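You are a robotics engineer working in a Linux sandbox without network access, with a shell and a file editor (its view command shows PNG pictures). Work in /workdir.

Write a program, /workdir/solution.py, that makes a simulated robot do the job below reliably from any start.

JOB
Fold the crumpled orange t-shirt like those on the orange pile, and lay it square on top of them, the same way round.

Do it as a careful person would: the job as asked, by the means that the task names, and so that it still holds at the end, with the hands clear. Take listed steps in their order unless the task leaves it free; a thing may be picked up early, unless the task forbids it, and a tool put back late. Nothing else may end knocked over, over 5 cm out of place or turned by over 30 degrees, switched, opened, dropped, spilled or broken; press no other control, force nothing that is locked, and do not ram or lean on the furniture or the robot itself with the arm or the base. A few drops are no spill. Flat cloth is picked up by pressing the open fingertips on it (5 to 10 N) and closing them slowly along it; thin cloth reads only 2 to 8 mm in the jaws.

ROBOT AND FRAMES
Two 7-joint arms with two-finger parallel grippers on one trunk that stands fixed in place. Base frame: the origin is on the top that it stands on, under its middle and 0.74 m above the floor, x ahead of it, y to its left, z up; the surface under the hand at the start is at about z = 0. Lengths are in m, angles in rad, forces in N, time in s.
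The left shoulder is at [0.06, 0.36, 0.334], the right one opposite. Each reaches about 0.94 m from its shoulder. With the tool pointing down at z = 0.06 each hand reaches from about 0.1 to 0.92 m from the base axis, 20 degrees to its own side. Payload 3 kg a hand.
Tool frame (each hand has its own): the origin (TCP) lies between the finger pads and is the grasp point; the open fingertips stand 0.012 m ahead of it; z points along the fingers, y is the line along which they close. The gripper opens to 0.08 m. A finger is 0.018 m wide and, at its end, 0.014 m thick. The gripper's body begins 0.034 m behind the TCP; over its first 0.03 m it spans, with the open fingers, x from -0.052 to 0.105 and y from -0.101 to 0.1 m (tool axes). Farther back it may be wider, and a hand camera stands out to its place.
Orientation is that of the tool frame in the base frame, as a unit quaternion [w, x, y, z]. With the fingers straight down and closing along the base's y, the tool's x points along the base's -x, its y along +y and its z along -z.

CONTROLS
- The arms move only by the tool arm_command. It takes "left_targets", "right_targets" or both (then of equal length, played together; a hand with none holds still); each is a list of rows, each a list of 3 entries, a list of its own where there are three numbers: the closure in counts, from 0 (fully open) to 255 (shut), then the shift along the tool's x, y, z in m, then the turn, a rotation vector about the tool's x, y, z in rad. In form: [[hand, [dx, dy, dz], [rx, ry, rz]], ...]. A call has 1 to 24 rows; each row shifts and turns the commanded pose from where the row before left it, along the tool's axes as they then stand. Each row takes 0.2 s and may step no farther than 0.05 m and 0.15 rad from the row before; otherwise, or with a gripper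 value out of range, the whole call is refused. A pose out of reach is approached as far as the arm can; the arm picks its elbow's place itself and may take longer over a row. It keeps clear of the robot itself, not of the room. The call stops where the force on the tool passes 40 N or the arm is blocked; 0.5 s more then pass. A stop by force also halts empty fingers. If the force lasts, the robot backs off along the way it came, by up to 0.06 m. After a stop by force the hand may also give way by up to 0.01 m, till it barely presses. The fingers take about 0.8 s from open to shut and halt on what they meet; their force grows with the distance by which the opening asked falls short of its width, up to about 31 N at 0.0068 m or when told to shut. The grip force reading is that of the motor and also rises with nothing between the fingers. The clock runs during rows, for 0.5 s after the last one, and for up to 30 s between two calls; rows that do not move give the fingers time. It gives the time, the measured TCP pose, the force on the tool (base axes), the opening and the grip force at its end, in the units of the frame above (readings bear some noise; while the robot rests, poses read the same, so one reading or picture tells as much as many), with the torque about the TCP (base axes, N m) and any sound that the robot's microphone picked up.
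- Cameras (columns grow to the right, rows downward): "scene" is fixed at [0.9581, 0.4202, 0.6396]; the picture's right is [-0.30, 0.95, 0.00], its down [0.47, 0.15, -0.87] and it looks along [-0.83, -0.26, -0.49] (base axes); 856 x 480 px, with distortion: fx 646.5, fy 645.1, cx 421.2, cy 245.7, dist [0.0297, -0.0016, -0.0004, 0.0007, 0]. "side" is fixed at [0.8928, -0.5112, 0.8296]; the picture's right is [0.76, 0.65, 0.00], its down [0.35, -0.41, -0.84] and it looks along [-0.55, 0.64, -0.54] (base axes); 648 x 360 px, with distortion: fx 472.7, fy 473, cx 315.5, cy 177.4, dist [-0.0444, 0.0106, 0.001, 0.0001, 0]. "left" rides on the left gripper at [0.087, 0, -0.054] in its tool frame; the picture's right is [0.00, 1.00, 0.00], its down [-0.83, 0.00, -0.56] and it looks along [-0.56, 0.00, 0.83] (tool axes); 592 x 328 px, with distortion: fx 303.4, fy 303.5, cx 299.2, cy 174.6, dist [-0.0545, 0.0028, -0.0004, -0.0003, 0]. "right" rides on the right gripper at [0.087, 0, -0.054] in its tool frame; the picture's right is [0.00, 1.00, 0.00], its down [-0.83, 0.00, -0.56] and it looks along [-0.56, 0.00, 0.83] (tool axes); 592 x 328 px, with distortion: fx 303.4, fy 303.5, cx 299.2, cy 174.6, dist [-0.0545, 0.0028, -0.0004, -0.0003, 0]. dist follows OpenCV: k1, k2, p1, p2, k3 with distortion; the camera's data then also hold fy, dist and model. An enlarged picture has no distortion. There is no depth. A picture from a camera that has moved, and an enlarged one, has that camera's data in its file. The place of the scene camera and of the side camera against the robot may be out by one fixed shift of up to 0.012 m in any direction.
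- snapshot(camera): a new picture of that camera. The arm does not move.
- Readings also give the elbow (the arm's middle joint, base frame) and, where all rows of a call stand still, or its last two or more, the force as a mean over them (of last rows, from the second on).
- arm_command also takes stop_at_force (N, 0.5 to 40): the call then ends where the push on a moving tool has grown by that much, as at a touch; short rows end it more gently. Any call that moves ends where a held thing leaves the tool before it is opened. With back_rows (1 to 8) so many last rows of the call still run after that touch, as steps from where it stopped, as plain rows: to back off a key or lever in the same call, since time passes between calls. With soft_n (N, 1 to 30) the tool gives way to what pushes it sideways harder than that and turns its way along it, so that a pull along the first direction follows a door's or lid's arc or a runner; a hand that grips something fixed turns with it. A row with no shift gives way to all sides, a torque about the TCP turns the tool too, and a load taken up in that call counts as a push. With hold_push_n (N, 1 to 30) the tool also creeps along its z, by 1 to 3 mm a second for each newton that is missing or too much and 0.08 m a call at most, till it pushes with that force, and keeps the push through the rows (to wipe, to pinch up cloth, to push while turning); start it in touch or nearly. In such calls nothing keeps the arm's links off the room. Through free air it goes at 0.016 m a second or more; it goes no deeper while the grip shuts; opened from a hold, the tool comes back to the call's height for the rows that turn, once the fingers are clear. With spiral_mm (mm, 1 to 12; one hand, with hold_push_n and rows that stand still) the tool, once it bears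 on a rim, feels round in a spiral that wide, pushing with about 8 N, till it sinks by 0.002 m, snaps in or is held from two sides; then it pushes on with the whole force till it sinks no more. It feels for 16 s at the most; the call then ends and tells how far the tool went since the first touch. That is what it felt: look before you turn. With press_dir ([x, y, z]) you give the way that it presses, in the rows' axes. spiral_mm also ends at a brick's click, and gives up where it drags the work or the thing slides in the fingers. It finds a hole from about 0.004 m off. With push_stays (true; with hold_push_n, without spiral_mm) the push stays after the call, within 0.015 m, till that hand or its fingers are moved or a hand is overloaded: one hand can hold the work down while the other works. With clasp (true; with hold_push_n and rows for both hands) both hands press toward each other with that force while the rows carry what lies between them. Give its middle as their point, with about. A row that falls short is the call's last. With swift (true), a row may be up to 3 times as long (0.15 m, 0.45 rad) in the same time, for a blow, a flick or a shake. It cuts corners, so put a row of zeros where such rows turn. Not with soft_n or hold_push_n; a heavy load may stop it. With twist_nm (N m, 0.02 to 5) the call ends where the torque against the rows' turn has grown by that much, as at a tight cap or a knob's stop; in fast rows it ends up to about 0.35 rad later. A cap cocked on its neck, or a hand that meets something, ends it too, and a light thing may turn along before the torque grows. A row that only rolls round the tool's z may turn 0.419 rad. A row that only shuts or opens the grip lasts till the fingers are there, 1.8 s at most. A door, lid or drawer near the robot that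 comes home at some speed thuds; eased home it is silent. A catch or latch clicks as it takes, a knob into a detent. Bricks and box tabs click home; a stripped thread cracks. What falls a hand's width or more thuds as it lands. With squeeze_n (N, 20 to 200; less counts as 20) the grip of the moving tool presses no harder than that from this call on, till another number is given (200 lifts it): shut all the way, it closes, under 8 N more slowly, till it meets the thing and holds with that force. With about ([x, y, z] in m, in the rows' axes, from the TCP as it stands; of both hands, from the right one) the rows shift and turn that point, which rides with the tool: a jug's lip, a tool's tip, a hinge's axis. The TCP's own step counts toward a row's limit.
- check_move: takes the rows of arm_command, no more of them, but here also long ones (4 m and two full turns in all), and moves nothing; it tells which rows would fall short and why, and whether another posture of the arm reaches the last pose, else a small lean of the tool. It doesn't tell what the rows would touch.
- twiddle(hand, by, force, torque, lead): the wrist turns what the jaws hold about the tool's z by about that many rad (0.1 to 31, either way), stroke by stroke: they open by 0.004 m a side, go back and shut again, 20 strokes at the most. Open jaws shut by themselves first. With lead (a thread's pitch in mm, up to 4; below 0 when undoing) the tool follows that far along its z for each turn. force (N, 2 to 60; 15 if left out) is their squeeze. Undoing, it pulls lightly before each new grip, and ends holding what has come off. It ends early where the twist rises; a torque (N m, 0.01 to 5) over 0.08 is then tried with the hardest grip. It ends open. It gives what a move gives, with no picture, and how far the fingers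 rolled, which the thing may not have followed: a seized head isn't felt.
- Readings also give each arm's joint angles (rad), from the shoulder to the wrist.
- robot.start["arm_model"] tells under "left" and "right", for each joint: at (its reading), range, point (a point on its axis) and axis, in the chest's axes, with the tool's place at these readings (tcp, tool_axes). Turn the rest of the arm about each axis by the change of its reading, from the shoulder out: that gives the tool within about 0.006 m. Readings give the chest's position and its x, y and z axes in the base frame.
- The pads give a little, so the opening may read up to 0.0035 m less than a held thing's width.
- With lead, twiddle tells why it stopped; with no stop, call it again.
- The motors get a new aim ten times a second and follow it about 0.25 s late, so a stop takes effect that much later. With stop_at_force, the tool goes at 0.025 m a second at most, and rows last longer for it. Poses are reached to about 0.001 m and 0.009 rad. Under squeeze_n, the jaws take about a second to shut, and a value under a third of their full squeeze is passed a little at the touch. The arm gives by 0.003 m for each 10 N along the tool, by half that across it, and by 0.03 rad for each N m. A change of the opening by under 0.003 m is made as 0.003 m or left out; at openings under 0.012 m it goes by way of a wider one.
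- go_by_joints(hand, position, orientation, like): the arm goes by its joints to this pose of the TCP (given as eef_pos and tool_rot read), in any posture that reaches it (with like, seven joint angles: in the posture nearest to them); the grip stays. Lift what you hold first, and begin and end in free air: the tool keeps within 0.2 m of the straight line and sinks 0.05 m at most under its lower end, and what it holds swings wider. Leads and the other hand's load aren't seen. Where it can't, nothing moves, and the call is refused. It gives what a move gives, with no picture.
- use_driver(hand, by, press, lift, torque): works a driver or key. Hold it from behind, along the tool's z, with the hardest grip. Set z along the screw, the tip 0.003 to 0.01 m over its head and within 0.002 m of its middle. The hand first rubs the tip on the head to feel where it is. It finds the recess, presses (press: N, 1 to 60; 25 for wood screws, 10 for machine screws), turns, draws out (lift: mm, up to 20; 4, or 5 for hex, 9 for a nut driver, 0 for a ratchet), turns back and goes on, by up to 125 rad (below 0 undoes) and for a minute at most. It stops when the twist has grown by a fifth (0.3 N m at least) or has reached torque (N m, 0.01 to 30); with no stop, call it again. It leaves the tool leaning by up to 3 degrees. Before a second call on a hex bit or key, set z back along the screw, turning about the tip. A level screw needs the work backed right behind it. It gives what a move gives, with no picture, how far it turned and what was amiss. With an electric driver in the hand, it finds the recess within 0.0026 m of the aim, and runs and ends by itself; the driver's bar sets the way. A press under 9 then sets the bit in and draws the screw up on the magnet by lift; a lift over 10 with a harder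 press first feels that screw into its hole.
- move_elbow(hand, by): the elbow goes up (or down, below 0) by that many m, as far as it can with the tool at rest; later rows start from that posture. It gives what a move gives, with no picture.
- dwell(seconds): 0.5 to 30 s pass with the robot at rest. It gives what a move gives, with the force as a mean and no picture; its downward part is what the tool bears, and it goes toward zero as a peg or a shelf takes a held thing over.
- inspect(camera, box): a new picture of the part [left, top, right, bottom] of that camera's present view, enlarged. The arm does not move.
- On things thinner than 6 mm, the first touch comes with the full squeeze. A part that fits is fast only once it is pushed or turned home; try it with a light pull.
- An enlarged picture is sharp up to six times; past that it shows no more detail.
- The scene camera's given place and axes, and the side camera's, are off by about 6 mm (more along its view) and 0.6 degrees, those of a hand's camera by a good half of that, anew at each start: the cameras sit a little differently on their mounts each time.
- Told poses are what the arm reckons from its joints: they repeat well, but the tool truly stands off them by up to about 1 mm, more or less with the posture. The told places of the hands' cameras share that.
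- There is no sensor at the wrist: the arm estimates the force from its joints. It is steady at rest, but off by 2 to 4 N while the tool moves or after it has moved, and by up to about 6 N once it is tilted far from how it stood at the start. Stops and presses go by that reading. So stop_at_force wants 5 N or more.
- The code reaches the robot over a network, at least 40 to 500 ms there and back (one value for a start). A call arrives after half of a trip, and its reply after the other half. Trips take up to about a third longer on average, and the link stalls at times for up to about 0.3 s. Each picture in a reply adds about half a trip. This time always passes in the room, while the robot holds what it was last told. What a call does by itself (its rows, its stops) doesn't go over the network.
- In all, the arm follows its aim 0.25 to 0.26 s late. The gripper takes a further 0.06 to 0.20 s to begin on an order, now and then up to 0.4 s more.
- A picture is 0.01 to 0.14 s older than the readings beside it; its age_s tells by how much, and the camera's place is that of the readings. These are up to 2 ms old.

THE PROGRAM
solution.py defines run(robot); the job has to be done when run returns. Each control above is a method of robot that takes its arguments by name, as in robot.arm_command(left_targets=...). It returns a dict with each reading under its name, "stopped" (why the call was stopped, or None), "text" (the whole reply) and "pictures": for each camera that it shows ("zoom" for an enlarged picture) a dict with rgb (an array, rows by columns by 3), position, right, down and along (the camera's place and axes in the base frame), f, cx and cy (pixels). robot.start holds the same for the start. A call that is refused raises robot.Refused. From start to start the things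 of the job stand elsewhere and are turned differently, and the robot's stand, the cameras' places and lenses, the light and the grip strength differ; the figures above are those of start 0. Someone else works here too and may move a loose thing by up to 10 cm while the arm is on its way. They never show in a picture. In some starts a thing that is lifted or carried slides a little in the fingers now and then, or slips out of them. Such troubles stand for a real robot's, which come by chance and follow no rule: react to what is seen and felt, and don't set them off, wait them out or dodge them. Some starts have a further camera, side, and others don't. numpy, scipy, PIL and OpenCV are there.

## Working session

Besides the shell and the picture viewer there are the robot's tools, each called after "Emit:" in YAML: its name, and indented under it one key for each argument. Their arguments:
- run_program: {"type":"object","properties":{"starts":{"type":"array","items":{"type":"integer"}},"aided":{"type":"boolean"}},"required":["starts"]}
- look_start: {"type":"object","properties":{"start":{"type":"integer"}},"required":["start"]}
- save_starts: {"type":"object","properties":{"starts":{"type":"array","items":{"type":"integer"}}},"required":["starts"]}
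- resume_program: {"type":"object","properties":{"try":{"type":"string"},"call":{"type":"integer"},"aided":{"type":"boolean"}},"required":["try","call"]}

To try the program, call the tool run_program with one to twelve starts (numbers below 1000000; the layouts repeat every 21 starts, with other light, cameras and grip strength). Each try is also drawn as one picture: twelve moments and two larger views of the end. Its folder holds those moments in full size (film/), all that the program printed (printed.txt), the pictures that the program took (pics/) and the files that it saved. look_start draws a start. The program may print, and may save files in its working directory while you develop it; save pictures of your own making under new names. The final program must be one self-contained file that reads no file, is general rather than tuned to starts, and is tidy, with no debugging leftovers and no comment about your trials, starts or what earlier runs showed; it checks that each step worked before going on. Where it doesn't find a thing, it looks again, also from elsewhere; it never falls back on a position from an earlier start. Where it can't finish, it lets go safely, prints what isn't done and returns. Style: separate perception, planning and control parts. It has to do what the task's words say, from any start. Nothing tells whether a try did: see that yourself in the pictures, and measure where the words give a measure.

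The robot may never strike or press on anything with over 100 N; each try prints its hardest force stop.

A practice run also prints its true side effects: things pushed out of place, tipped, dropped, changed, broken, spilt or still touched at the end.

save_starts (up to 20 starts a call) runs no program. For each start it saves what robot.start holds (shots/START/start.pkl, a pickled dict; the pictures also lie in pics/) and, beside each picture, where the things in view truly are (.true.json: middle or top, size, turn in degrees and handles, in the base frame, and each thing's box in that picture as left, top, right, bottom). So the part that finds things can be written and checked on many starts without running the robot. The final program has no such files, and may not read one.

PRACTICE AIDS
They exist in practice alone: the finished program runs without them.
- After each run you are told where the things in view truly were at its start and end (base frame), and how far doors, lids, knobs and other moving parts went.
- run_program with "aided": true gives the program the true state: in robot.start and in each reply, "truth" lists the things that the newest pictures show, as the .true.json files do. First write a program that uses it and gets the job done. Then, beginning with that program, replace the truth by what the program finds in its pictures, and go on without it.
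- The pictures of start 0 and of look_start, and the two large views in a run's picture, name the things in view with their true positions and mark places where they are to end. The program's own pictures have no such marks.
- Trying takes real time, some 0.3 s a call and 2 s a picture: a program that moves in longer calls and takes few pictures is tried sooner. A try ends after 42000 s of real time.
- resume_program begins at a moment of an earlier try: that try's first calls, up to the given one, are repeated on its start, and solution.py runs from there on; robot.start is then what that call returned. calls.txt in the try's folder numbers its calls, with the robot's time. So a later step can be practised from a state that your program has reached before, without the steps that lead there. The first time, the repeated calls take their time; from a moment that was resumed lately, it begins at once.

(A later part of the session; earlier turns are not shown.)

```bash
cd /workdir; ls; ls dev src runs 2>/dev/null; wc -l src/*.py dev/*.py; cat dev/build.sh
```

```text
dev
local
pics
runs
shots
solution.py
src
start0
dev:
build.sh
clean.py
cloth.py
cur.py
debug.py
e1.py
e2.py
e3.py
e4.py
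geo.py
h2.py
heaps
jit.py
kin.py
lay2.py
lib0.py
mock.py
runlocal.py
sheet.py
study.py
t.py
tops.py
tp.py

runs:
003_start0
004_start1
004_start10
004_start11
004_start2
004_start20
004_start3
004_start4
004_start5
004_start6
004_start7
004_start8
004_start9
005_start0
005_start14
005_start16
005_start18
005_start2
005_start9
006_start0
006_start1
006_start2
006_start20
006_start7
006_start8
007_start1
007_start11
007_start12
007_start3
007_start4
007_start9

src:
a_head.py
b_percept.py
c_plan.py
d_control.py
e_job.py
    78 src/a_head.py
   310 src/b_percept.py
   526 src/c_plan.py
   114 src/d_control.py
   235 src/e_job.py
  1263 dev/clean.py
   175 dev/cloth.py
  1326 dev/cur.py
    63 dev/debug.py
    16 dev/e1.py
    25 dev/e2.py
    90 dev/e3.py
    53 dev/e4.py
    28 dev/geo.py
    25 dev/h2.py
   169 dev/jit.py
    58 dev/kin.py
    13 dev/lay2.py
    55 dev/lib0.py
   223 dev/mock.py
    19 dev/runlocal.py
     8 dev/sheet.py
    77 dev/study.py
    12 dev/t.py
    15 dev/tops.py
    35 dev/tp.py
  5011 total
#!/bin/bash
# build.sh [clean]
cd /workdir; cat src/[a-e]_*.py > dev/clean.py; cat dev/clean.py dev/debug.py > dev/cur.py
```

```bash
cd /workdir; cat src/a_head.py src/b_percept.py
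```

```text
"""Fold a crumpled t-shirt like those on its pile and lay it on top of them.

The shirt is hung up until two far corners are in the hands, then laid down again and again
by a pair of its corners until it lies flat and face down. Its sides are folded in, its hem is
folded up to the collar, and the packet is turned over onto the pile.

Parts: perception (pictures to outlines), planning (outlines to routes of the hands),
control (routes to robot calls) and the job, which looks after every step.
"""
import itertools
from dataclasses import dataclass, field

import cv2
import numpy as np
from scipy import ndimage
from scipy.spatial.transform import Rotation

SIDES = ('left', 'right')
SIGN = {'left': 1.0, 'right': -1.0}
AHEAD = np.array([1.0, 0.0])
LEFTWARD = np.array([0.0, 1.0])

# Half of the shirt's pattern: across from its middle and up from its hem, in m.
PATTERN = {'hem': (0.175, 0.0), 'armpit': (0.175, 0.275), 'cuff': (0.214, 0.263),
           'sleeve': (0.268, 0.353), 'shoulder': (0.160, 0.428), 'neck': (0.056, 0.475),
           'neckline': (0.025, 0.456)}
LENGTH = PATTERN['neck'][1]
PRINT_CENTRE = np.array([0.0, 0.297])
PRINT_RADIUS = 0.043
PRINT_AREA = 0.0046


def unit(vector):
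    return vector / max(np.linalg.norm(vector), 1e-9)


def heading(vector):
    return np.arctan2(vector[1], vector[0])


def direction(angle):
    return np.stack([np.cos(angle), np.sin(angle)], -1)


def turned(points, angle):
    """Points of the plane, turned about the origin."""
    cos, sin = np.cos(angle), np.sin(angle)
    x, y = points[..., 0], points[..., 1]
    return np.stack([cos * x - sin * y, sin * x + cos * y], -1)


def wrapped(angle):
    return (angle + np.pi) % (2 * np.pi) - np.pi


def minimise(residuals, starts, probe, rounds):
    """Damped least squares from many starts at once. Gives the results and their costs.

    residuals maps (..., n) to (..., m); probe holds a small step for each of the n unknowns.
    """
    best, count = np.array(starts, float), len(probe)
    offsets = np.vstack([np.zeros(count), np.diag(probe)])
    for _ in range(rounds):
        values = residuals(best[:, None] + offsets)
        slope = values[:, 1:] - values[:, :1]
        curvature, gradient = slope @ slope.swapaxes(1, 2), slope @ values[:, 0, :, None]
        ridge = curvature.trace(axis1=1, axis2=2)[:, None, None] / count * np.eye(count)
        steps = [-share * np.linalg.solve(curvature + damping * ridge + 1e-12 * np.eye(count),
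                                          gradient)[..., 0] * probe
                 for damping, share in ((1e-5, 1.0), (1e-5, 0.4), (0.01, 1.0), (0.3, 1.0))]
        trials = best[:, None] + np.stack([np.zeros_like(best)] + steps, 1)
        costs = (residuals(trials) ** 2).sum(-1)
        best = trials[np.arange(len(best)), costs.argmin(1)]
        if (costs.min(1) > 0.98 * costs[:, 0]).all():
            break
    return best, costs.min(1)


# ======================================================================== perception

CELL = 0.002
TABLE_ORIGIN = np.array([0.07, -0.75])
TABLE_CELLS = np.moveaxis(np.indices((400, 790)), 0, -1) * CELL + TABLE_ORIGIN
CLOTH_HEIGHT = 0.005
PILE_HEIGHT = 0.04


def signed_distance(mask):
    """Distance of each cell from the mask's edge in m, below zero inside."""
    mask = mask.astype(np.uint8)
    inside, outside = (cv2.distanceTransform(m, cv2.DIST_L2, 5) for m in (mask, 1 - mask))
    return (np.minimum(outside, 1e3) - np.minimum(inside, 1e3) + mask - 0.5) * CELL


def pieces(mask, least):
    """The connected parts of a mask with at least so many square metres, largest first."""
    labels, _ = ndimage.label(mask)
    areas = np.bincount(labels.ravel())[1:] * CELL ** 2
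    return [labels == 1 + index for index in np.argsort(-areas) if areas[index] >= least]


class Region:
    """A connected area of a level plane, given as a mask of cells."""

    def __init__(self, mask, origin=TABLE_ORIGIN):
        self.mask, self.origin = mask, origin
        self.points = np.argwhere(mask) * CELL + origin
        self.area = len(self.points) * CELL ** 2
        self.centre = self.points.mean(0)
        contours = cv2.findContours(mask.astype(np.uint8), cv2.RETR_EXTERNAL, cv2.CHAIN_APPROX_NONE)[0]
        self.outline = max(contours, key=len)[:, 0, ::-1] * CELL + origin
        self._distance = signed_distance(mask)

    def distance(self, points):
        cells = np.moveaxis((np.asarray(points) - self.origin) / CELL, -1, 0)
        flat = ndimage.map_coordinates(self._distance, cells.reshape(2, -1), order=1, mode='nearest')
        return flat.reshape(cells.shape[1:])

    def samples(self, count):
        return self.outline[np.linspace(0, len(self.outline), count, endpoint=False).astype(int)]

    def inward(self, point, radius=0.04):
        """The way into the area from a point of its outline."""
        near = self.points[np.linalg.norm(self.points - point, axis=1) < radius]
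        return unit(near.mean(0) - point)

    def farthest(self, way):
        """The point of the outline that lies farthest along a way."""
        reach = self.outline @ way
        end = self.outline[reach > reach.max() - 0.006]
        return end[np.linalg.norm(end - end.mean(0), axis=1).argmin()]

    def reach(self, point, way, band):
        """How far the area reaches from a point along a way, as a mean over a band so wide to either side."""
        along, across = turned(self.points - point, -heading(way)).T
        lanes = [abs(across - lane) < CELL for lane in np.linspace(-band, band, 7)]
        return np.median([along[lane].max(initial=0.0) for lane in lanes])

    def corner_near(self, point, spread):
        """The corner of the outline that best matches an expected one, and its bluntness (0..1)."""
        size = round(0.025 / CELL)
        disc = cv2.getStructuringElement(cv2.MORPH_ELLIPSE, (2 * size + 1, 2 * size + 1))
        filled = cv2.filter2D(self.mask.astype(np.float32), -1, disc / disc.sum())
        blunt = 2 * filled[tuple(np.round((self.outline - self.origin) / CELL).astype(int).T)]
        best = np.argmin(blunt + 0.2 * (np.linalg.norm(self.outline - point, axis=1) / spread) ** 2)
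        return self.outline[best], blunt[best]


def pattern_region():
    half = np.array(list(PATTERN.values()))
    origin = np.array([-0.6, -0.4])
    polygon = (np.vstack([half, half[::-1] * [-1, 1]]) - origin) / CELL
    mask = np.zeros((600, 640), np.uint8)
    cv2.fillPoly(mask, [np.round(polygon[:, ::-1]).astype(np.int32)], 1)
    return Region(mask > 0, origin)


SHIRT = pattern_region()


def project(picture, points):
    """Pixels of points of the base frame; those behind or far beside the camera lie outside."""
    offset = points - picture['position']
    depth = np.maximum(offset @ picture['along'], 1e-6)
    plane = np.stack([offset @ picture['right'], offset @ picture['down']], -1) / depth[..., None]
    radius2 = (plane ** 2).sum(-1, keepdims=True)
    k1, k2 = picture['dist'][:2]
    pixels = picture['f'] * plane * (1 + k1 * radius2 + k2 * radius2 ** 2) + [picture['cx'], picture['cy']]
    return np.where(radius2 < 2.0, pixels, -1e3).astype(np.float32)


def classify(picture):
    """Masks of a hand camera's picture: orange, the print's teal, the table's grey, and clear of the fingers."""
    rgb = cv2.GaussianBlur(picture['rgb'], (0, 0), 0.7) + 2.0
    pale = (rgb.min(-1) > 0.6 * rgb.max(-1)) & (rgb.max(-1) > 50)
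    rgb /= np.median(rgb[pale], axis=0) if pale.any() else 160.0
    red, green, blue = np.moveaxis(rgb, -1, 0)
    orange = (red > 1.42 * green) & (red > 1.9 * blue) & (green > 1.3 * blue) & (red > 0.22)
    teal = (blue > 1.2 * red) & (green > 1.15 * red) & (abs(blue / green - 1.08) < 0.16) & (green > 0.2)
    grey = (rgb.min(-1) > 0.85 * rgb.max(-1)) & (green > 0.4)
    rows, columns = np.indices(orange.shape)
    fingers = ((rows - picture['cy'] > 0.30 * picture['f'])
               & (abs(columns - picture['cx']) > 0.26 * picture['f']))
    return np.dstack([orange, teal, grey, ~fingers]).astype(np.float32)


class View:
    """What the hand cameras see of the table, drawn onto level planes."""
    ORANGE, TEAL, GREY, CLEAR = range(4)

    def __init__(self, pictures):
        self.cameras = [(picture, classify(picture)) for picture in pictures]

    def plane(self, height, colours):
        """Masks of some colours at a height. An edge lies midway between the cameras' edges."""
        points = np.dstack([TABLE_CELLS, np.full(TABLE_CELLS.shape[:2], height)])
        votes = 0.0
        for picture, masks in self.cameras:
            drawn = cv2.remap(masks, project(picture, points), None, cv2.INTER_LINEAR) > 0.5
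            trust = np.clip(-signed_distance(drawn[..., self.CLEAR]), 0, 0.03)
            votes += trust * np.clip([signed_distance(drawn[..., colour]) for colour in colours], -0.015, 0.015)
        return votes < 0

    def table(self):
        top = self.plane(0.0, (self.ORANGE, self.GREY)).any(0)
        top = ndimage.binary_opening(ndimage.binary_closing(top, iterations=4), iterations=8)
        return Region(ndimage.binary_fill_holes(pieces(top, least=0)[0]))

    def garments(self, height):
        """The orange things at a height, largest first, each with the teal points of its print."""
        orange, teal = self.plane(height, (self.ORANGE, self.TEAL))
        found = []
        for mask in pieces(ndimage.binary_opening(orange), least=0.006):
            hull = cv2.convexHull(np.argwhere(mask)[:, ::-1].astype(np.int32))
            inside = cv2.fillConvexPoly(np.zeros(mask.shape, np.uint8), hull, 1) > 0
            printed = ndimage.binary_opening(teal & inside)
            mask = ndimage.binary_fill_holes(mask | inside & (signed_distance(printed) < 0.03))
            found.append((Region(mask), TABLE_CELLS[printed & (printed.sum() * CELL ** 2 > 0.0003)]))
        return found


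@dataclass
class Box:
    """A rectangle of the plane: its middle, the heading of its length, its length and width."""
    centre: np.ndarray
    angle: float
    size: np.ndarray

    @classmethod
    def around(cls, points, angle, trim=0.0):
        """The rectangle at a heading round points; trim is the share that may stick out at each edge."""
        low, high = np.quantile(turned(points, -angle), [trim, 1 - trim], axis=0)
        return cls(turned((low + high) / 2, angle), angle, (high - low) / (1 - 2 * trim))

    def point(self, along, across):
        return self.centre + turned(np.array([along, across]), self.angle)

    def distance(self, points):
        excess = abs(turned(points - self.centre, -self.angle)) - self.size / 2
        return np.linalg.norm(np.maximum(excess, 0), axis=-1) + np.minimum(excess.max(-1), 0)


def square_heading(points, near):
    """The heading, within 45 degrees of a given one, of the smallest rectangle round points."""
    angle = np.radians(cv2.minAreaRect(points.astype(np.float32))[2])
    return near + wrapped(4 * (angle - near)) / 4


def find_pile(view):
    """The pile's top, headed from the collar to the fold, and the middle of its print; or None."""
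    footprint = np.any([region.mask for region, _ in view.garments(CLOTH_HEIGHT)], axis=0)
    for region, teal in view.garments(PILE_HEIGHT):
        points = TABLE_CELLS[region.mask & footprint]
        if len(teal) * CELL ** 2 < 0.001 or len(points) * CELL ** 2 < 0.03:
            continue
        box = Box.around(points, square_heading(points, heading(teal.mean(0) - points.mean(0))))
        if (abs(box.size - [LENGTH / 2, 0.22]) < 0.045).all() and region.area > 0.8 * box.size.prod():
            return box, teal.mean(0)
    return None


def find_shirt(view, pile):
    """The cloth that lies beside the pile and the teal points of its print; or None."""
    beside = pile.distance(TABLE_CELLS) > 0.03
    found = []
    for region, teal in view.garments(CLOTH_HEIGHT):
        if pile.distance(region.points).min() > 0:
            found.append((region, teal))
        else:
            found += [(Region(mask), teal[pile.distance(teal) > 0.03])
                      for mask in pieces(region.mask & beside, least=0.004)]
    return max(found, key=lambda item: item[0].area, default=None)


def unpack(lie):
    """A lie is the pattern's pose (x, y, turn), the line along which a part is turned over (angle,
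    offset), and how that part lies off its mirror image (loss into the crease, slip along it, twist).
    """
    x, y, turn, angle, offset, loss, slip, twist = np.moveaxis(lie[..., None], -2, 0)
    normal = direction(angle)
    pivot = SHIRT.centre + normal * (offset - normal @ SHIRT.centre)[..., None]
    return np.stack([x, y], -1), turn, angle, pivot, np.stack([loss, slip], -1), twist


def creased(lie, points):
    """Where points of the pattern lie on the table."""
    origin, turn, angle, pivot, shift, twist = unpack(lie)
    lower = turned(points - pivot, -angle)
    upper = np.minimum(turned(lower - shift, twist) * [-1, 1], [0, np.inf])
    return origin + turned(pivot + turned(np.where(lower[..., :1] > 0, upper, lower), angle), turn)


def layers(lie, points):
    """The points of the pattern's plane in both layers at points of the table, and how far past the crease."""
    origin, turn, angle, pivot, shift, twist = unpack(lie)
    lower = turned(points - origin, -turn)
    local = turned(lower - pivot, -angle)
    return lower, pivot + turned(turned(local * [-1, 1], -twist) + shift, angle), local[..., 0]


def outline_errors(lie, region, count=110):
    """How far the seen outline is from the lie's, and how far the lie's sticks out of the seen one."""
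    lower, upper, beyond = layers(lie, region.samples(count))
    seen = np.maximum(np.minimum(SHIRT.distance(lower), SHIRT.distance(upper)), beyond)
    return np.concatenate([seen, np.maximum(region.distance(creased(lie, SHIRT.samples(count))), 0)], -1)


def fit_lie(region, teal, creases):
    """The lie that best explains an outline and its print, from creases given as (angle, offset)."""
    def residuals(lie):
        errors = outline_errors(lie, region) / 0.006
        parts = [errors / (1 + errors ** 2) ** 0.25, (lie[..., 5:] - [0.03, 0, 0]) / [0.03, 0.02, 0.08],
                 np.minimum(lie[..., 5:6], 0) / 0.002]
        if len(teal):
            off = np.linalg.norm(creased(lie, PRINT_CENTRE[None]) - teal.mean(0), axis=-1)
            parts.append(np.maximum(off - leeway, 0) / 0.005)
        return np.concatenate(parts, -1)

    leeway = 0.01 + PRINT_RADIUS * max(1 - len(teal) * CELL ** 2 / PRINT_AREA, 0)
    starts = np.array([(0, 0, turn, *crease, 0.04, 0, 0) for crease in creases
                       for turn in np.arange(24) * np.pi / 12])
    starts[:, :2] = region.samples(60).mean(0) - creased(starts, SHIRT.samples(60)).mean(1)
    starts = starts[np.argsort((residuals(starts) ** 2).sum(-1))[:64]]
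    lies, costs = minimise(residuals, starts, np.array([1, 1, 4, 4, 1, 1, 1, 4]) * 1e-3, rounds=16)
    return lies[costs.argmin()]


@dataclass
class Corner:
    """A corner of the shirt: where it is, the way into the cloth, and the doubt (0 and up) that it can be taken."""
    point: np.ndarray
    inward: np.ndarray
    doubt: float


class Shirt:
    """The shirt as it lies: its pattern fitted to its outline, open or with one crease."""
    NO_CREASE = [(0.0, 1.0)]
    CREASES = [(angle, SHIRT.centre @ direction(angle) + offset)
               for angle in np.linspace(0, np.pi, 13) for offset in np.arange(-0.18, 0.2, 0.04)]

    def __init__(self, region, teal):
        self.region = region
        self.lie = fit_lie(region, teal, self.NO_CREASE)
        self.open = self._misfit() < 0.016
        if not self.open:
            self.lie = fit_lie(region, teal, self.CREASES)
        self.misfit = self._misfit()
        self.left = self._left_sign(teal)

    def _misfit(self):
        return abs(outline_errors(self.lie, self.region)).mean()

    def point(self, across, up):
        return creased(self.lie, np.array([[across, up]]))[0]

    @property
    def up(self):
        return unit(self.point(0, 0.1) - self.point(0, 0))

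    def unevenness(self):
        """How far the outline is off the pattern's along the hem and the neck, and half of that elsewhere."""
        samples = SHIRT.samples(200)
        weights = np.where(abs(samples[:, 0]) < 0.12, 1.0, 0.4)
        return (weights * abs(self.region.distance(creased(self.lie, samples)))).max()

    def _mixed(self, points):
        """Whether two distant parts of the pattern lie on each other at or next to these points."""
        lower, upper, _ = layers(self.lie, points)
        return ((np.maximum(SHIRT.distance(lower), SHIRT.distance(upper)) < 0.005)
                & (np.linalg.norm(lower - upper, axis=-1) > 0.11))

    def _left_sign(self, teal):
        """The sign of the pattern's across on the wearer's left; 0 where the print would be covered."""
        ring = PRINT_CENTRE + PRINT_RADIUS * direction(np.arange(12) * np.pi / 6)
        shown = len(teal) > 0
        if not shown and self._mixed(creased(self.lie, ring)).mean() > 0.5:
            return 0
        turned_over = PRINT_CENTRE @ direction(self.lie[3]) > self.lie[4] + self.lie[5] / 2
        return 1 if shown != turned_over else -1

    def corner(self, name, sign):
        expected = self.point(*(np.array(PATTERN[name]) * [sign, 1]))
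        point, blunt = self.region.corner_near(expected, spread=0.035)
        inward = self.region.inward(point)
        under_fingers = point + turned(inward * 0.025, np.array([-0.5, 0.0, 0.5]))
        doubt = (np.linalg.norm(point - expected) / 0.035) ** 2 + (max(blunt - 0.55, 0) / 0.15) ** 2
        return Corner(point, inward, doubt + 8 * self._mixed(np.vstack([expected, under_fingers])).sum())
```

```bash
cd /workdir; cat src/c_plan.py
```

```text
# ======================================================================== planning

DOWN = np.diag([-1.0, 1.0, -1.0])
OPEN = 0.08
FIXED, PRESSING, LOOSE = (0, 0, 0), (0.35, 0.2, 0.03), (1.0, 0.6, 0.6)
HOLDING, CARRYING = (0.3, 0.3, 0.3), (0.2, 0.3, 0.5)


def attitude(yaw, lean):
    """Tool axes for fingers that point down, turned by yaw and then tipped toward lean (x, y in rad)."""
    zero = np.zeros_like(yaw)
    tip = Rotation.from_rotvec(np.stack([lean[..., 1], -lean[..., 0], zero], -1).reshape(-1, 3))
    turn = Rotation.from_rotvec(np.stack([zero, zero, yaw], -1).reshape(-1, 3))
    return (tip * turn).as_matrix().reshape(np.shape(yaw) + (3, 3)) @ DOWN


def at(point, height):
    return np.array([point[0], point[1], height])


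class Key:
    """A wanted pose on a hand's route: x, y, z, yaw and lean.

    Yaw, pitch and roll may give by about their slack where the arms need it, x and y by their play.
    The yaw of a key with a grasp counts from the yaw of that grasp, so that the cloth isn't wrung.
    """

    def __init__(self, position, yaw=0.0, lean=(0.0, 0.0), slack=LOOSE, grasp=None, play=0.0):
        self.wanted = np.array([*position, yaw, *lean], float)
        self.slack = np.array([play, play, 0, *slack], float)
        self.parent, self.inherited = grasp, np.array([0, 0, 0, 1, 0, 0])

    @property
    def position(self):
        return self.wanted[:3]

    def moved_to(self, position, yaw=0.0, lean=(0.0, 0.0), slack=FIXED):
        """A key at another place, whose whole attitude counts from this one's."""
        key = Key(position, yaw, lean, slack, self)
        key.inherited = np.array([0, 0, 0, 1, 1, 1])
        return key

    def above(self, height, slack=FIXED):
        return self.moved_to(self.position + [0, 0, height], slack=slack)


class Detour(Key):
    """The middle of a stretch through free air, which may lie off the straight way."""

    def __init__(self):
        super().__init__((0, 0, 0))
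        self.slack[:3] = 0.08


@dataclass
class Leg:
    """A straight stretch of a route. Hands without a key stay; ease starts and ends it gently."""
    stage: str
    keys: dict
    speed: float = 0.45
    opening: float = None
    ease: bool = False
    poses: dict = None


@dataclass
class Route:
    legs: list = field(default_factory=list)
    cost: float = 0.0

    def add(self, *arguments, **options):
        self.legs.append(Leg(*arguments, **options))

    def travel(self, stage, keys, opening):
        self.add(stage, {side: Detour() for side in keys}, speed=0.6, opening=opening)
        self.add(stage, keys, speed=0.6)

    def last(self, side):
        return [leg.keys[side] for leg in self.legs if side in leg.keys][-1]

    def stage(self, *names):
        return [leg for leg in self.legs if leg.stage in names]

    def narrow(self, by):
        """Brings the hands closer while they lay the cloth down and let go."""
        for leg in self.stage('lay', 'leave'):
            leg.poses = {side: pose - [0, SIGN[side] * by / 2, 0, 0, 0, 0] for side, pose in leg.poses.items()}


class ArmModel:
    """Both arms: follows tool paths by least joint motion and tells where they would run into trouble."""
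    HAND_BALLS = np.array([[0, 0, -0.25, 0.05], [0, 0, -0.185, 0.05], [0, 0, -0.12, 0.05],
                           *[[0, y, -0.066, 0.036] for y in (-0.072, -0.024, 0.024, 0.072)],
                           [0.05, 0, -0.07, 0.022], [0.088, 0, -0.056, 0.022], [-0.036, 0, -0.08, 0.02],
                           [0, -0.03, -0.01, 0.02], [0, 0.03, -0.01, 0.02]])
    HAND_CORNERS = np.array([*[[x, y, -0.034] for x in (-0.025, 0.025) for y in (-0.101, 0, 0.101)],
                             [0.105, 0, -0.04], [-0.052, 0, -0.045]])
    MAST_BALLS = np.array([[-0.12 * z, 0, z] for z in np.arange(0.05, 0.8, 0.07)])
    ARM_RADII = np.array([0.095, 0.075] + [0.065] * 5 + [0.06] * 7)
    GAP = 0.035

    def __init__(self, start):
        def part(name):
            return np.array([start['arm_model'][side][name] for side in SIDES], float)

        chest, axes = np.array(start['chest position']), np.array(start['chest axes'])
        points = chest + np.concatenate([part('point'), part('tcp')[:, None]], 1) @ axes
        self.shoulders, self.links = points[:, 0], np.diff(points, axis=1)
        self.rest, self.axes = part('at'), part('axis') @ axes
        self.tool = (part('tool_axes') @ axes).swapaxes(1, 2)
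        self.cross = np.cross(np.eye(3), self.axes[..., None, :])
        self.low, self.high = part('range')[..., 0] + 0.14, part('range')[..., 1] - 0.12
        self.low[:, 3], self.low[:, 5] = 0.62, 0.38     # an arm stays bent and its wrist unflipped
        self.low[:, 6], self.high[:, 6] = self.low[:, 6] + 0.15, self.high[:, 6] - 0.15

    def easy_yaw(self, side, position):
        """The yaw in the middle of the wrist's range."""
        return heading(position - self.shoulders[SIDES.index(side)]) - SIGN[side] * np.pi / 4

    def pose_of(self, side, position, axes, joints):
        """A measured pose as position, yaw and lean; the last joint tells how far the wrist is wound."""
        lean = unit(axes[:2, 2]) * np.arccos(np.clip(-axes[2, 2], -1, 1))
        yaw = heading((attitude(0.0, lean) @ DOWN).T @ -axes[:, 0])
        wound = self.easy_yaw(side, position) + SIGN[side] * (joints[6] - (self.low + self.high)[0, 6] / 2)
        return np.array([*position, wound + wrapped(yaw - wound), *lean])

    def plain_posture(self, side, position, joints):
        """Joint angles like the given ones, but with the elbow straight above the arm's line."""
        bearing = -SIGN[side] * heading(position - self.shoulders[SIDES.index(side)])
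        return [bearing, joints[1], 0.0, joints[3], 0.0, joints[5], bearing]

    def _forward(self, joints):
        """The joints' places and then the TCP, the joints' axes, and the tool's axes."""
        angle = (joints - self.rest)[..., None, None]
        frames = np.eye(3) + np.sin(angle) * self.cross + (1 - np.cos(angle)) * (self.cross @ self.cross)
        for index in range(1, 7):
            frames[..., index, :, :] = frames[..., index - 1, :, :] @ frames[..., index, :, :]
        links = np.einsum('...ij,...j->...i', frames, self.links)
        points = self.shoulders[:, None] + np.cumsum(np.insert(links, 0, 0, axis=-2), -2)
        return points, np.einsum('...ij,...j->...i', frames, self.axes), frames[..., -1, :, :] @ self.tool

    def _track(self, joints, positions, tools):
        """The joint angles along paths given as (path, time, hand, ...)."""
        joints, history = np.broadcast_to(joints, (len(positions), 2, 7)), []
        for position, tool in zip(positions.swapaxes(0, 1), tools.swapaxes(0, 1)):
            for _ in range(2):
                points, axes, now = self._forward(joints)
                error = np.concatenate([position - points[..., -1, :], np.cross(now, tool, axis=-2).sum(-1) / 2], -1)
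                jacobian = np.concatenate([np.cross(axes, points[..., -1:, :] - points[..., :-1, :]), axes], -1)
                square = jacobian.swapaxes(-1, -2) @ jacobian + 6e-4 * np.eye(6)
                joints = joints + (jacobian @ np.linalg.solve(square, error[..., None]))[..., 0].clip(-0.5, 0.5)
            history.append(joints)
        return np.stack(history, 1)

    def _balls(self, points, axes):
        """Centres of the balls that cover each arm from its base to its wrist."""
        shoulder, upper, elbow, wrist = (points[..., index, :] for index in (0, 2, 3, 5))
        balls = [shoulder * [1, 1, 0.15], shoulder * [1, 1, 0.6]]
        balls += [shoulder + side * 0.055 * axes[..., 1, :] for side in (-1, 1)]
        balls += [shoulder + share * (upper - shoulder) for share in (0.35, 0.7, 1)]
        balls += [elbow + side * 0.05 * axes[..., 3, :] for side in (-1, 1)]
        balls += [elbow + share * (wrist - elbow) for share in (0.25, 0.5, 0.75)]
        balls += [wrist + side * 0.03 * axes[..., 5, :] for side in (-1, 1)]
        return np.stack(balls, -2)

    def troubles(self, joints, poses, pile):
        """For paths (path, time, hand, pose): by how much each kind of margin is missed, 1 being little."""
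        def excess(amounts):
            return np.linalg.norm(np.maximum(amounts, 0).reshape(poses.shape[:2] + (-1,)), axis=-1)

        def crowding(first, second, reach):
            squares = ((first ** 2).sum(-1)[..., None] + (second ** 2).sum(-1)[..., None, :]
                       - 2 * first @ second.swapaxes(-1, -2))
            return excess(reach + self.GAP - np.sqrt(np.maximum(squares, 0)))

        positions, tools = poses[..., :3], attitude(poses[..., 3], poses[..., 4:])
        joints = self._track(joints, positions, tools)
        points, axes, _ = self._forward(joints)
        hand, corners = (positions[..., None, :] + local[:, :3] @ tools.swapaxes(-1, -2)
                         for local in (self.HAND_BALLS, self.HAND_CORNERS))
        arm, hand_radii = self._balls(points, axes), self.HAND_BALLS[:, 3]
        whole, radii = np.concatenate([arm, hand], -2), np.append(self.ARM_RADII, hand_radii)
        kinds = [excess(np.maximum(self.low - joints, joints - self.high)) / 0.03,
                 excess(np.linalg.norm(points[..., -1, :] - positions, axis=-1) - 0.006) / 0.004,
                 crowding(whole[:, :, 0], whole[:, :, 1], radii[:, None] + radii) / 0.005,
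                 crowding(hand, arm[..., :7, :], hand_radii[:, None] + self.ARM_RADII[:7] - 0.01) / 0.005,
                 crowding(whole, self.MAST_BALLS, radii[:, None] + 0.04) / 0.005,
                 excess(0.015 - corners[..., 2]) / 0.003]
        if pile is not None:
            above = corners[..., 2] - PILE_HEIGHT
            kinds.append(excess(0.015 - np.maximum(pile.distance(corners[..., :2]), above)) / 0.003)
            # Past the pile the room is unknown: nothing goes there low down or beside the shoulder.
            past = whole[..., 1] + radii - max(pile.centre[1] + 0.17, self.shoulders[0, 1] + 0.14)
            unknown = np.maximum(0.12 - (whole[..., 2] - radii), 0.08 - (whole[..., 0] - radii))
            kinds.append(excess(np.minimum(past, unknown)) / 0.01)
        return np.stack(kinds, -1)


class RouteFitter:
    """Bends a route's keys so that both arms can follow it, clear of everything."""

    def __init__(self, model, route, poses, joints, pile):
        self.model, self.route, self.joints, self.pile = model, route, joints, pile
        self.keys, self.sides = [Key(pose[:3], pose[3], pose[4:], FIXED) for pose in poses], list(SIDES)
        self.index = [[0, 1]]
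        for leg in route.legs:
            self.index.append([self._enter(side, leg.keys[side]) if side in leg.keys else before
                               for side, before in zip(SIDES, self.index[-1])])
        self.wanted = np.array([key.wanted for key in self.keys])
        self.slack = np.array([key.slack for key in self.keys])
        self.free = self.slack > 0
        self.starts = np.unique([self._first_guess(dict(zip(SIDES, flips)))
                                 for flips in ((0, 0), (0, 1), (1, 0), (1, 1))], axis=0)
        steps = abs(np.diff(self._corners(self._poses(self.starts)[1]), axis=1))
        needed = np.maximum(np.linalg.norm(steps[..., :3], axis=-1) / 0.11, steps[..., 3] / 0.55).max((0, 2))
        self.times = np.concatenate([leg + np.arange(1, count + 1) / count
                                     for leg, count in enumerate(np.ceil(needed + 1e-6))])

    def _enter(self, side, key):
        if key not in self.keys:
            if key.parent:
                self._enter(side, key.parent)
            self.keys.append(key)
            self.sides.append(side)
        return self.keys.index(key)

    def _first_guess(self, flips):
        """The jaws can close either way round: the way that is easier for the wrist, or the other."""
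        bends = np.zeros_like(self.wanted)
        for index, (key, side) in enumerate(zip(self.keys, self.sides)):
            if key.slack[3] and not key.parent and not isinstance(key, Detour):
                off = self.model.easy_yaw(side, key.position) - key.wanted[3]
                rest = wrapped(2 * off) / 2
                flip = flips[side] and any(other.parent is key for other in self.keys)
                bends[index, 3] = off - rest + flip * np.pi * np.sign(rest)
        return bends[self.free]

    def _poses(self, unknowns):
        bends = np.zeros((len(unknowns),) + self.wanted.shape)
        bends[:, self.free] = unknowns
        poses = self.wanted + bends
        for index, key in enumerate(self.keys):
            if key.parent:
                poses[:, index] += key.inherited * poses[:, self.keys.index(key.parent)]
        return bends, poses

    def _corners(self, poses):
        """Both hands' poses at the start and at the end of each leg."""
        corners = poses[:, self.index]
        for leg, row in enumerate(self.index):
            for hand, index in enumerate(row):
                if isinstance(self.keys[index], Detour):
                    corners[:, leg, hand] += (corners[:, leg - 1, hand] + corners[:, leg + 1, hand]) / 2
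        return corners

    def _troubles(self, poses):
        corners, leg = self._corners(poses), np.ceil(self.times - 1e-9).astype(int)
        share = (leg - self.times)[:, None, None]
        return self.model.troubles(self.joints, corners[:, leg] * (1 - share) + corners[:, leg - 1] * share, self.pile)

    def _residuals(self, unknowns):
        bends, poses = self._poses(unknowns.reshape(-1, unknowns.shape[-1]))
        bends[..., 3] = wrapped(2 * bends[..., 3]) / 2
        bends[..., 4:] = turned(bends[..., 4:], -poses[..., 3])
        values = np.hstack([bends[:, self.free] / self.slack[self.free], self._troubles(poses).reshape(len(poses), -1)])
        return values.reshape(unknowns.shape[:-1] + (-1,))

    def fit(self):
        """Sets the poses of the route's legs. Gives the route, or None if the arms can't follow it."""
        probe = np.tile([0.002] * 3 + [0.01] * 3, (len(self.keys), 1))[self.free]
        starts = self.starts[np.argsort((self._residuals(self.starts) ** 2).sum(-1))]
        results = []
        for start in starts[:3]:
            bends, cost = minimise(self._residuals, start[None], probe, rounds=10)
            results.append((cost[0], self._poses(bends)[1]))
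            if cost[0] < 6:
                break
        self.route.cost, poses = min(results, key=lambda result: result[0])
        for leg, corner in zip(self.route.legs, self._corners(poses)[0, 1:]):
            leg.poses = {side: pose for side, pose in zip(SIDES, corner) if side in leg.keys}
        self.worst = self._troubles(poses)[0]
        return self.route if self.worst.max() < 2.5 else None


@dataclass
class Spot:
    """Where to pinch: the jaws close across the way inward, from that opening, on cloth that high."""
    point: np.ndarray
    inward: np.ndarray
    height: float = 0.0
    opening: float = 0.05

    @classmethod
    def at_corner(cls, point, inward, opening=0.05):
        return cls(point + (opening / 2 - 0.003) * inward, inward, opening=opening)


@dataclass
class Hold:
    """A way to hang the shirt between the hands, with its measures."""
    span: float             # the hands' distance, with the cloth taut
    depth: float            # how far the cloth hangs below them
    leftmost: float         # how far it reaches to the left of their middle
    drift: float = 0.0      # how far to the left of its end the laying starts


SLEEVES_COST = 2
BY_DIAGONAL = Hold(0.55, 0.30, 0.30)
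BY_HEM = Hold(0.312, 0.45, 0.27)
HOLDS = {('hem', 'hem'): BY_HEM,
         ('hem', 'sleeve'): Hold(0.33, 0.49, 0.24, 0.1),
         ('sleeve', 'hem'): Hold(0.33, 0.49, 0.24, -0.1),
         ('sleeve', 'sleeve'): Hold(0.47, 0.353, 0.27)}


class Planner:
    """Draws up the routes of the job's moves, in a work area beside the pile."""
    HANG_HEIGHT = 0.62
    TRAIL_HEIGHT = 0.27
    TRAIL_LINE = 0.42
    RELEASE_HEIGHT = 0.02

    def __init__(self, pile, table):
        self.pile = pile
        self.left_edge = pile.centre[1] - 0.125
        inside = np.array([self.TRAIL_LINE, self.left_edge - 0.28])
        self.far_edge = inside[0] + table.reach(inside, AHEAD, 0.3)
        self.right_edge = inside[1] - table.reach(inside, -LEFTWARD, 0.12)
        self.middle = np.array([self.TRAIL_LINE, min(0.0, inside[1])])

    @staticmethod
    def look_keys(shift=0.0):
        return {side: Key((0.363, SIGN[side] * 0.2 + shift, 0.64), 0.0, (-0.35, 0.0), FIXED) for side in SIDES}

    @staticmethod
    def aside_key(side):
        """Out of the other hand's way, looking at the work area."""
        return Key((0.40, SIGN[side] * 0.38, 0.58), 0.0, (-0.3, -SIGN[side] * 0.4), FIXED)

    @staticmethod
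    def _reach(route, spots):
        """Down to the spots from above. Gives the grasps."""
        grasps = {side: Key(at(spot.point, spot.height + 0.021), heading(spot.inward), slack=PRESSING)
                  for side, spot in spots.items()}
        route.travel('reach', {side: key.above(0.1, HOLDING) for side, key in grasps.items()},
                     max(spot.opening for spot in spots.values()))
        route.add('reach', {side: key.above(0.03) for side, key in grasps.items()}, speed=0.35)
        route.add('reach', grasps, speed=0.15)
        return grasps

    @staticmethod
    def _let_go(route, ends):
        route.add('leave', ends, opening=0.035)
        route.add('leave', {side: key.above(0.04) for side, key in ends.items()}, speed=0.2)
        route.add('leave', {side: key.above(0.13, LOOSE) for side, key in ends.items()})

    @classmethod
    def _finish(cls, route):
        """The hands let go, rise clear of the cloth and go back to look."""
        cls._let_go(route, route.legs[-1].keys)
        route.travel('return', cls.look_keys(), OPEN)
        return route

    @classmethod
    def to_look(cls, poses, shift=0.0):
        route = Route()
        low = {side: Key(pose[:3], pose[3], pose[4:], FIXED) for side, pose in poses.items() if pose[2] < 0.15}
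        if low:
            cls._let_go(route, low)
        route.travel('return', cls.look_keys(shift), OPEN)
        return route

    def put_down(self, poses, holding):
        """The hands that hold cloth lower it onto the work area; a free hand gets out of the way."""
        route = Route()
        now = {side: Key(pose[:3], pose[3], pose[4:], FIXED) for side, pose in poses.items()}
        for side in set(SIDES) - set(holding):
            route.add('lay', {side: now[side].above(0.08, LOOSE)})
            route.travel('lay', {side: self.aside_key(side)}, OPEN)
        shift = self.middle - np.mean([poses[side][:2] for side in holding], axis=0)
        for height in (max(poses[side][2] for side in holding), 0.06):
            route.add('lay', {side: Key(at(poses[side][:2] + shift, height), grasp=now[side]) for side in holding},
                      speed=0.25)
        return route

    # ---- spreading

    def trail(self, spot):
        """The right hand hangs the cloth up and drags it to the right, so that its lowest point trails."""
        route = Route()
        route.add('reach', {'left': self.aside_key('left')}, speed=0.6)
        grasp = self._reach(route, {'right': spot})['right']
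        start = np.array([self.TRAIL_LINE, min(0.12, self.left_edge - 0.15)])
        end = np.array([self.TRAIL_LINE, max(start[1] - 0.56, self.right_edge + 0.07)])
        turn = wrapped(2 * (np.pi / 2 - heading(spot.inward))) / 2
        route.add('lift', {'right': Key(at((2 * spot.point + start) / 3, 0.33), turn / 2, grasp=grasp)})
        route.add('lift', {'right': Key(at(start, self.HANG_HEIGHT), turn, grasp=grasp)}, speed=0.3, ease=True)
        for stage, point, height in (('lay', (start + end) / 2, self.TRAIL_HEIGHT + 0.04),
                                     ('lay', end, self.TRAIL_HEIGHT), ('leave', end, 0.06)):
            route.add(stage, {'right': Key(at(point, height), turn, grasp=grasp)}, speed=0.35)
        self._let_go(route, {'right': route.last('right')})
        return route

    def _path_away(self, hold):
        """The way of the hands' middle as they lay the cloth down, going away: x, y, z and pitch."""
        end = min(0.31 + hold.depth, 0.68, self.far_edge - 0.045)
        start = max(end - hold.depth - 0.05, 0.24)
        y = min(-hold.drift / 2, self.left_edge - hold.leftmost - max(hold.drift, 0))
        bends = [(0.27, hold.drift, 0.6), (0.57, 0, 0.42)] if hold.drift else []
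        return [(start, y + hold.drift, hold.depth + 0.04, 0.0),
                *[(start + share * (end - start), y + drift, rest * hold.depth, 0.1) for share, drift, rest in bends],
                (end - 0.06, y, 0.07, 0.3), (end, y, self.RELEASE_HEIGHT, 0.25)]

    def _path_toward(self, hold):
        """The same, coming toward the robot."""
        end = min(0.25, self.far_edge - hold.depth - 0.02)
        y = min(0.0, self.left_edge - hold.leftmost)
        return [(end + hold.depth + 0.08, y, hold.depth + 0.04, -0.6),
                (end + 0.075, y, 0.07, 0.0), (end, y, self.RELEASE_HEIGHT, 0.0)]

    def spread(self, spots, places, hold):
        """Both hands hang the cloth up by two points and lay it down, dragging it straight.

        A hand without a spot holds its point already. The route has the cloth taut from its laying on.
        """
        route = Route()
        grasps = self._reach(route, spots)
        points = {side: spots[side].point if side in spots else places[side][:2] for side in SIDES}
        between, line = (points['left'] + points['right']) / 2, points['left'] - points['right']
        swing = wrapped(np.pi / 2 - heading(line))
        way, path = (-1, self._path_toward(hold)) if hold is BY_HEM else (1, self._path_away(hold))

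        def yaw(side, share):
            """Turned so far toward the yaw at which the pleat in the jaws points at the other hand."""
            if side not in spots:
                return -SIGN[side] * np.pi / 2
            facing = -SIGN[side] * np.pi / 2 - swing
            return share * (swing + wrapped(2 * (facing - heading(spots[side].inward))) / 2)

        def keys(x, y, z, pitch=0.0, span=hold.span, share=1.0, toe=0.0, slack=HOLDING, play=0.0):
            half = direction(np.pi / 2 - (1 - share) * swing) * span / 2
            return {side: Key(at([x, y] + SIGN[side] * half, z), yaw(side, share) - SIGN[side] * way * toe,
                              -AHEAD * pitch, slack, grasps.get(side), play) for side in SIDES}

        slack_span = min(np.linalg.norm(line), hold.span - 0.04)
        top = np.array([np.clip(path[0][0], 0.34, 0.5), path[0][1]])
        first_height = max([0.55 * hold.depth] + [places[side][2] for side in SIDES if side not in spots])
        route.add('lift', keys(*(0.6 * between + 0.4 * top), first_height, span=slack_span, share=0.4,
                               slack=LOOSE, play=0.015), speed=0.35)
        route.add('lift', keys(*top, hold.depth + 0.09, span=slack_span, slack=LOOSE), speed=0.35)
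        taut = keys(*top, hold.depth + 0.09)
        route.add('stretch', {side: route.last(side).moved_to(taut[side].position) for side in SIDES}, speed=0.2)
        route.add('lay', keys(*path[0], slack=LOOSE), speed=0.22, ease=True)
        for point in path[1:-1]:
            route.add('lay', keys(*point), speed=0.3)
        route.add('lay', keys(*path[-1], toe=0.4), speed=0.15)
        return self._finish(route)

    # ---- folding

    def fold(self, spots, ends, turns):
        """Both hands carry their spots over to the ends, low enough not to roll the crease along."""
        route = Route()
        grasps = self._reach(route, spots)
        for stage, share, rise in (('lift', 0.25, 0.22), ('lift', 0.55, 0.3), ('lay', 1.0, 0.0)):
            keys = {}
            for side, spot in spots.items():
                way = ends[side] - spot.point
                height = self.RELEASE_HEIGHT + 0.004 + 2 * spot.height + rise * np.linalg.norm(way)
                keys[side] = Key(at(spot.point + share * way, height), share * turns[side],
                                 -unit(way) * 0.3 * share, HOLDING, grasps[side])
            route.add(stage, keys, speed=0.2)
        return self._finish(route)

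    def turn_onto_pile(self, spots, packet, end):
        """Both hands lift the packet by its fold and lay it, turned over, from the pile's collar end on.

        The point between the hands comes to the given end.
        """
        route = Route()
        if 'right' not in spots:
            route.add('reach', {'right': self.aside_key('right')}, speed=0.6)
        grasps = self._reach(route, spots)
        turn = wrapped(self.pile.angle - packet.angle)
        way, length = direction(self.pile.angle), packet.size[0] - 0.035
        between = np.mean([spot.point for spot in spots.values()], axis=0)

        def keys(point, z, share=1.0, pitch=0.0):
            return {side: grasps[side].moved_to(at(point + turned(spot.point - between, share * turn), z),
                                                share * turn, -way * pitch, CARRYING)
                    for side, spot in spots.items()}

        raised, clear = between + direction(packet.angle) * 0.5 * length, PILE_HEIGHT + length + 0.075
        start = end - way * (length + 0.01)
        route.add('lift', keys(raised, 0.75 * length, 0.0), speed=0.25)
        route.add('lift', keys(raised, clear, 0.0), speed=0.2)
        route.add('lay', keys(np.array([max(start[0], 0.33), start[1]]), clear, pitch=0.1), speed=0.2, ease=True)
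        route.add('lay', keys(start, clear - 0.02, pitch=0.4), speed=0.1, ease=True)
        route.add('lay', keys(end - way * 0.06, PILE_HEIGHT + 0.075, pitch=0.45), speed=0.15)
        route.add('lay', keys(end, PILE_HEIGHT + 0.035, pitch=0.3), speed=0.1)
        return self._finish(route)


def corner_pairs(shirt):
    """The pairs of corners, for the left and the right hand, by which to lay the shirt down, best first.

    Laid by its hem it falls flat, and face down if the wearer's left is in the left hand. The other
    pairs serve to bring both corners of the hem out, or to turn the shirt.
    """
    corners = {(name, sign): shirt.corner(name, sign) for name in ('hem', 'sleeve') for sign in (1, -1)}
    rated = []
    for left, right in itertools.permutations(corners, 2):
        names = (left[0], right[0])
        if names[0] != names[1] and left[1] != right[1]:
            continue
        line = corners[left].point - corners[right].point
        swing = wrapped(np.pi / 2 - heading(line))
        flips = (shirt.region.centre - corners[right].point) @ turned(line, -np.pi / 2) > 0
        if HOLDS[names] is BY_HEM:
            detour = {1: 0, 0: 3, -1: 13}[left[1] * shirt.left]
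        else:
            detour = 7 + SLEEVES_COST * (names[0] == names[1]) + 2 * (not flips)
        doubt = corners[left].doubt + corners[right].doubt
        if doubt < 10 and abs(swing) < 2.1:
            rated.append((doubt + detour + swing ** 2, {'left': corners[left], 'right': corners[right]}, HOLDS[names]))
    return [entry[1:] for entry in sorted(rated, key=lambda entry: entry[0])]
```

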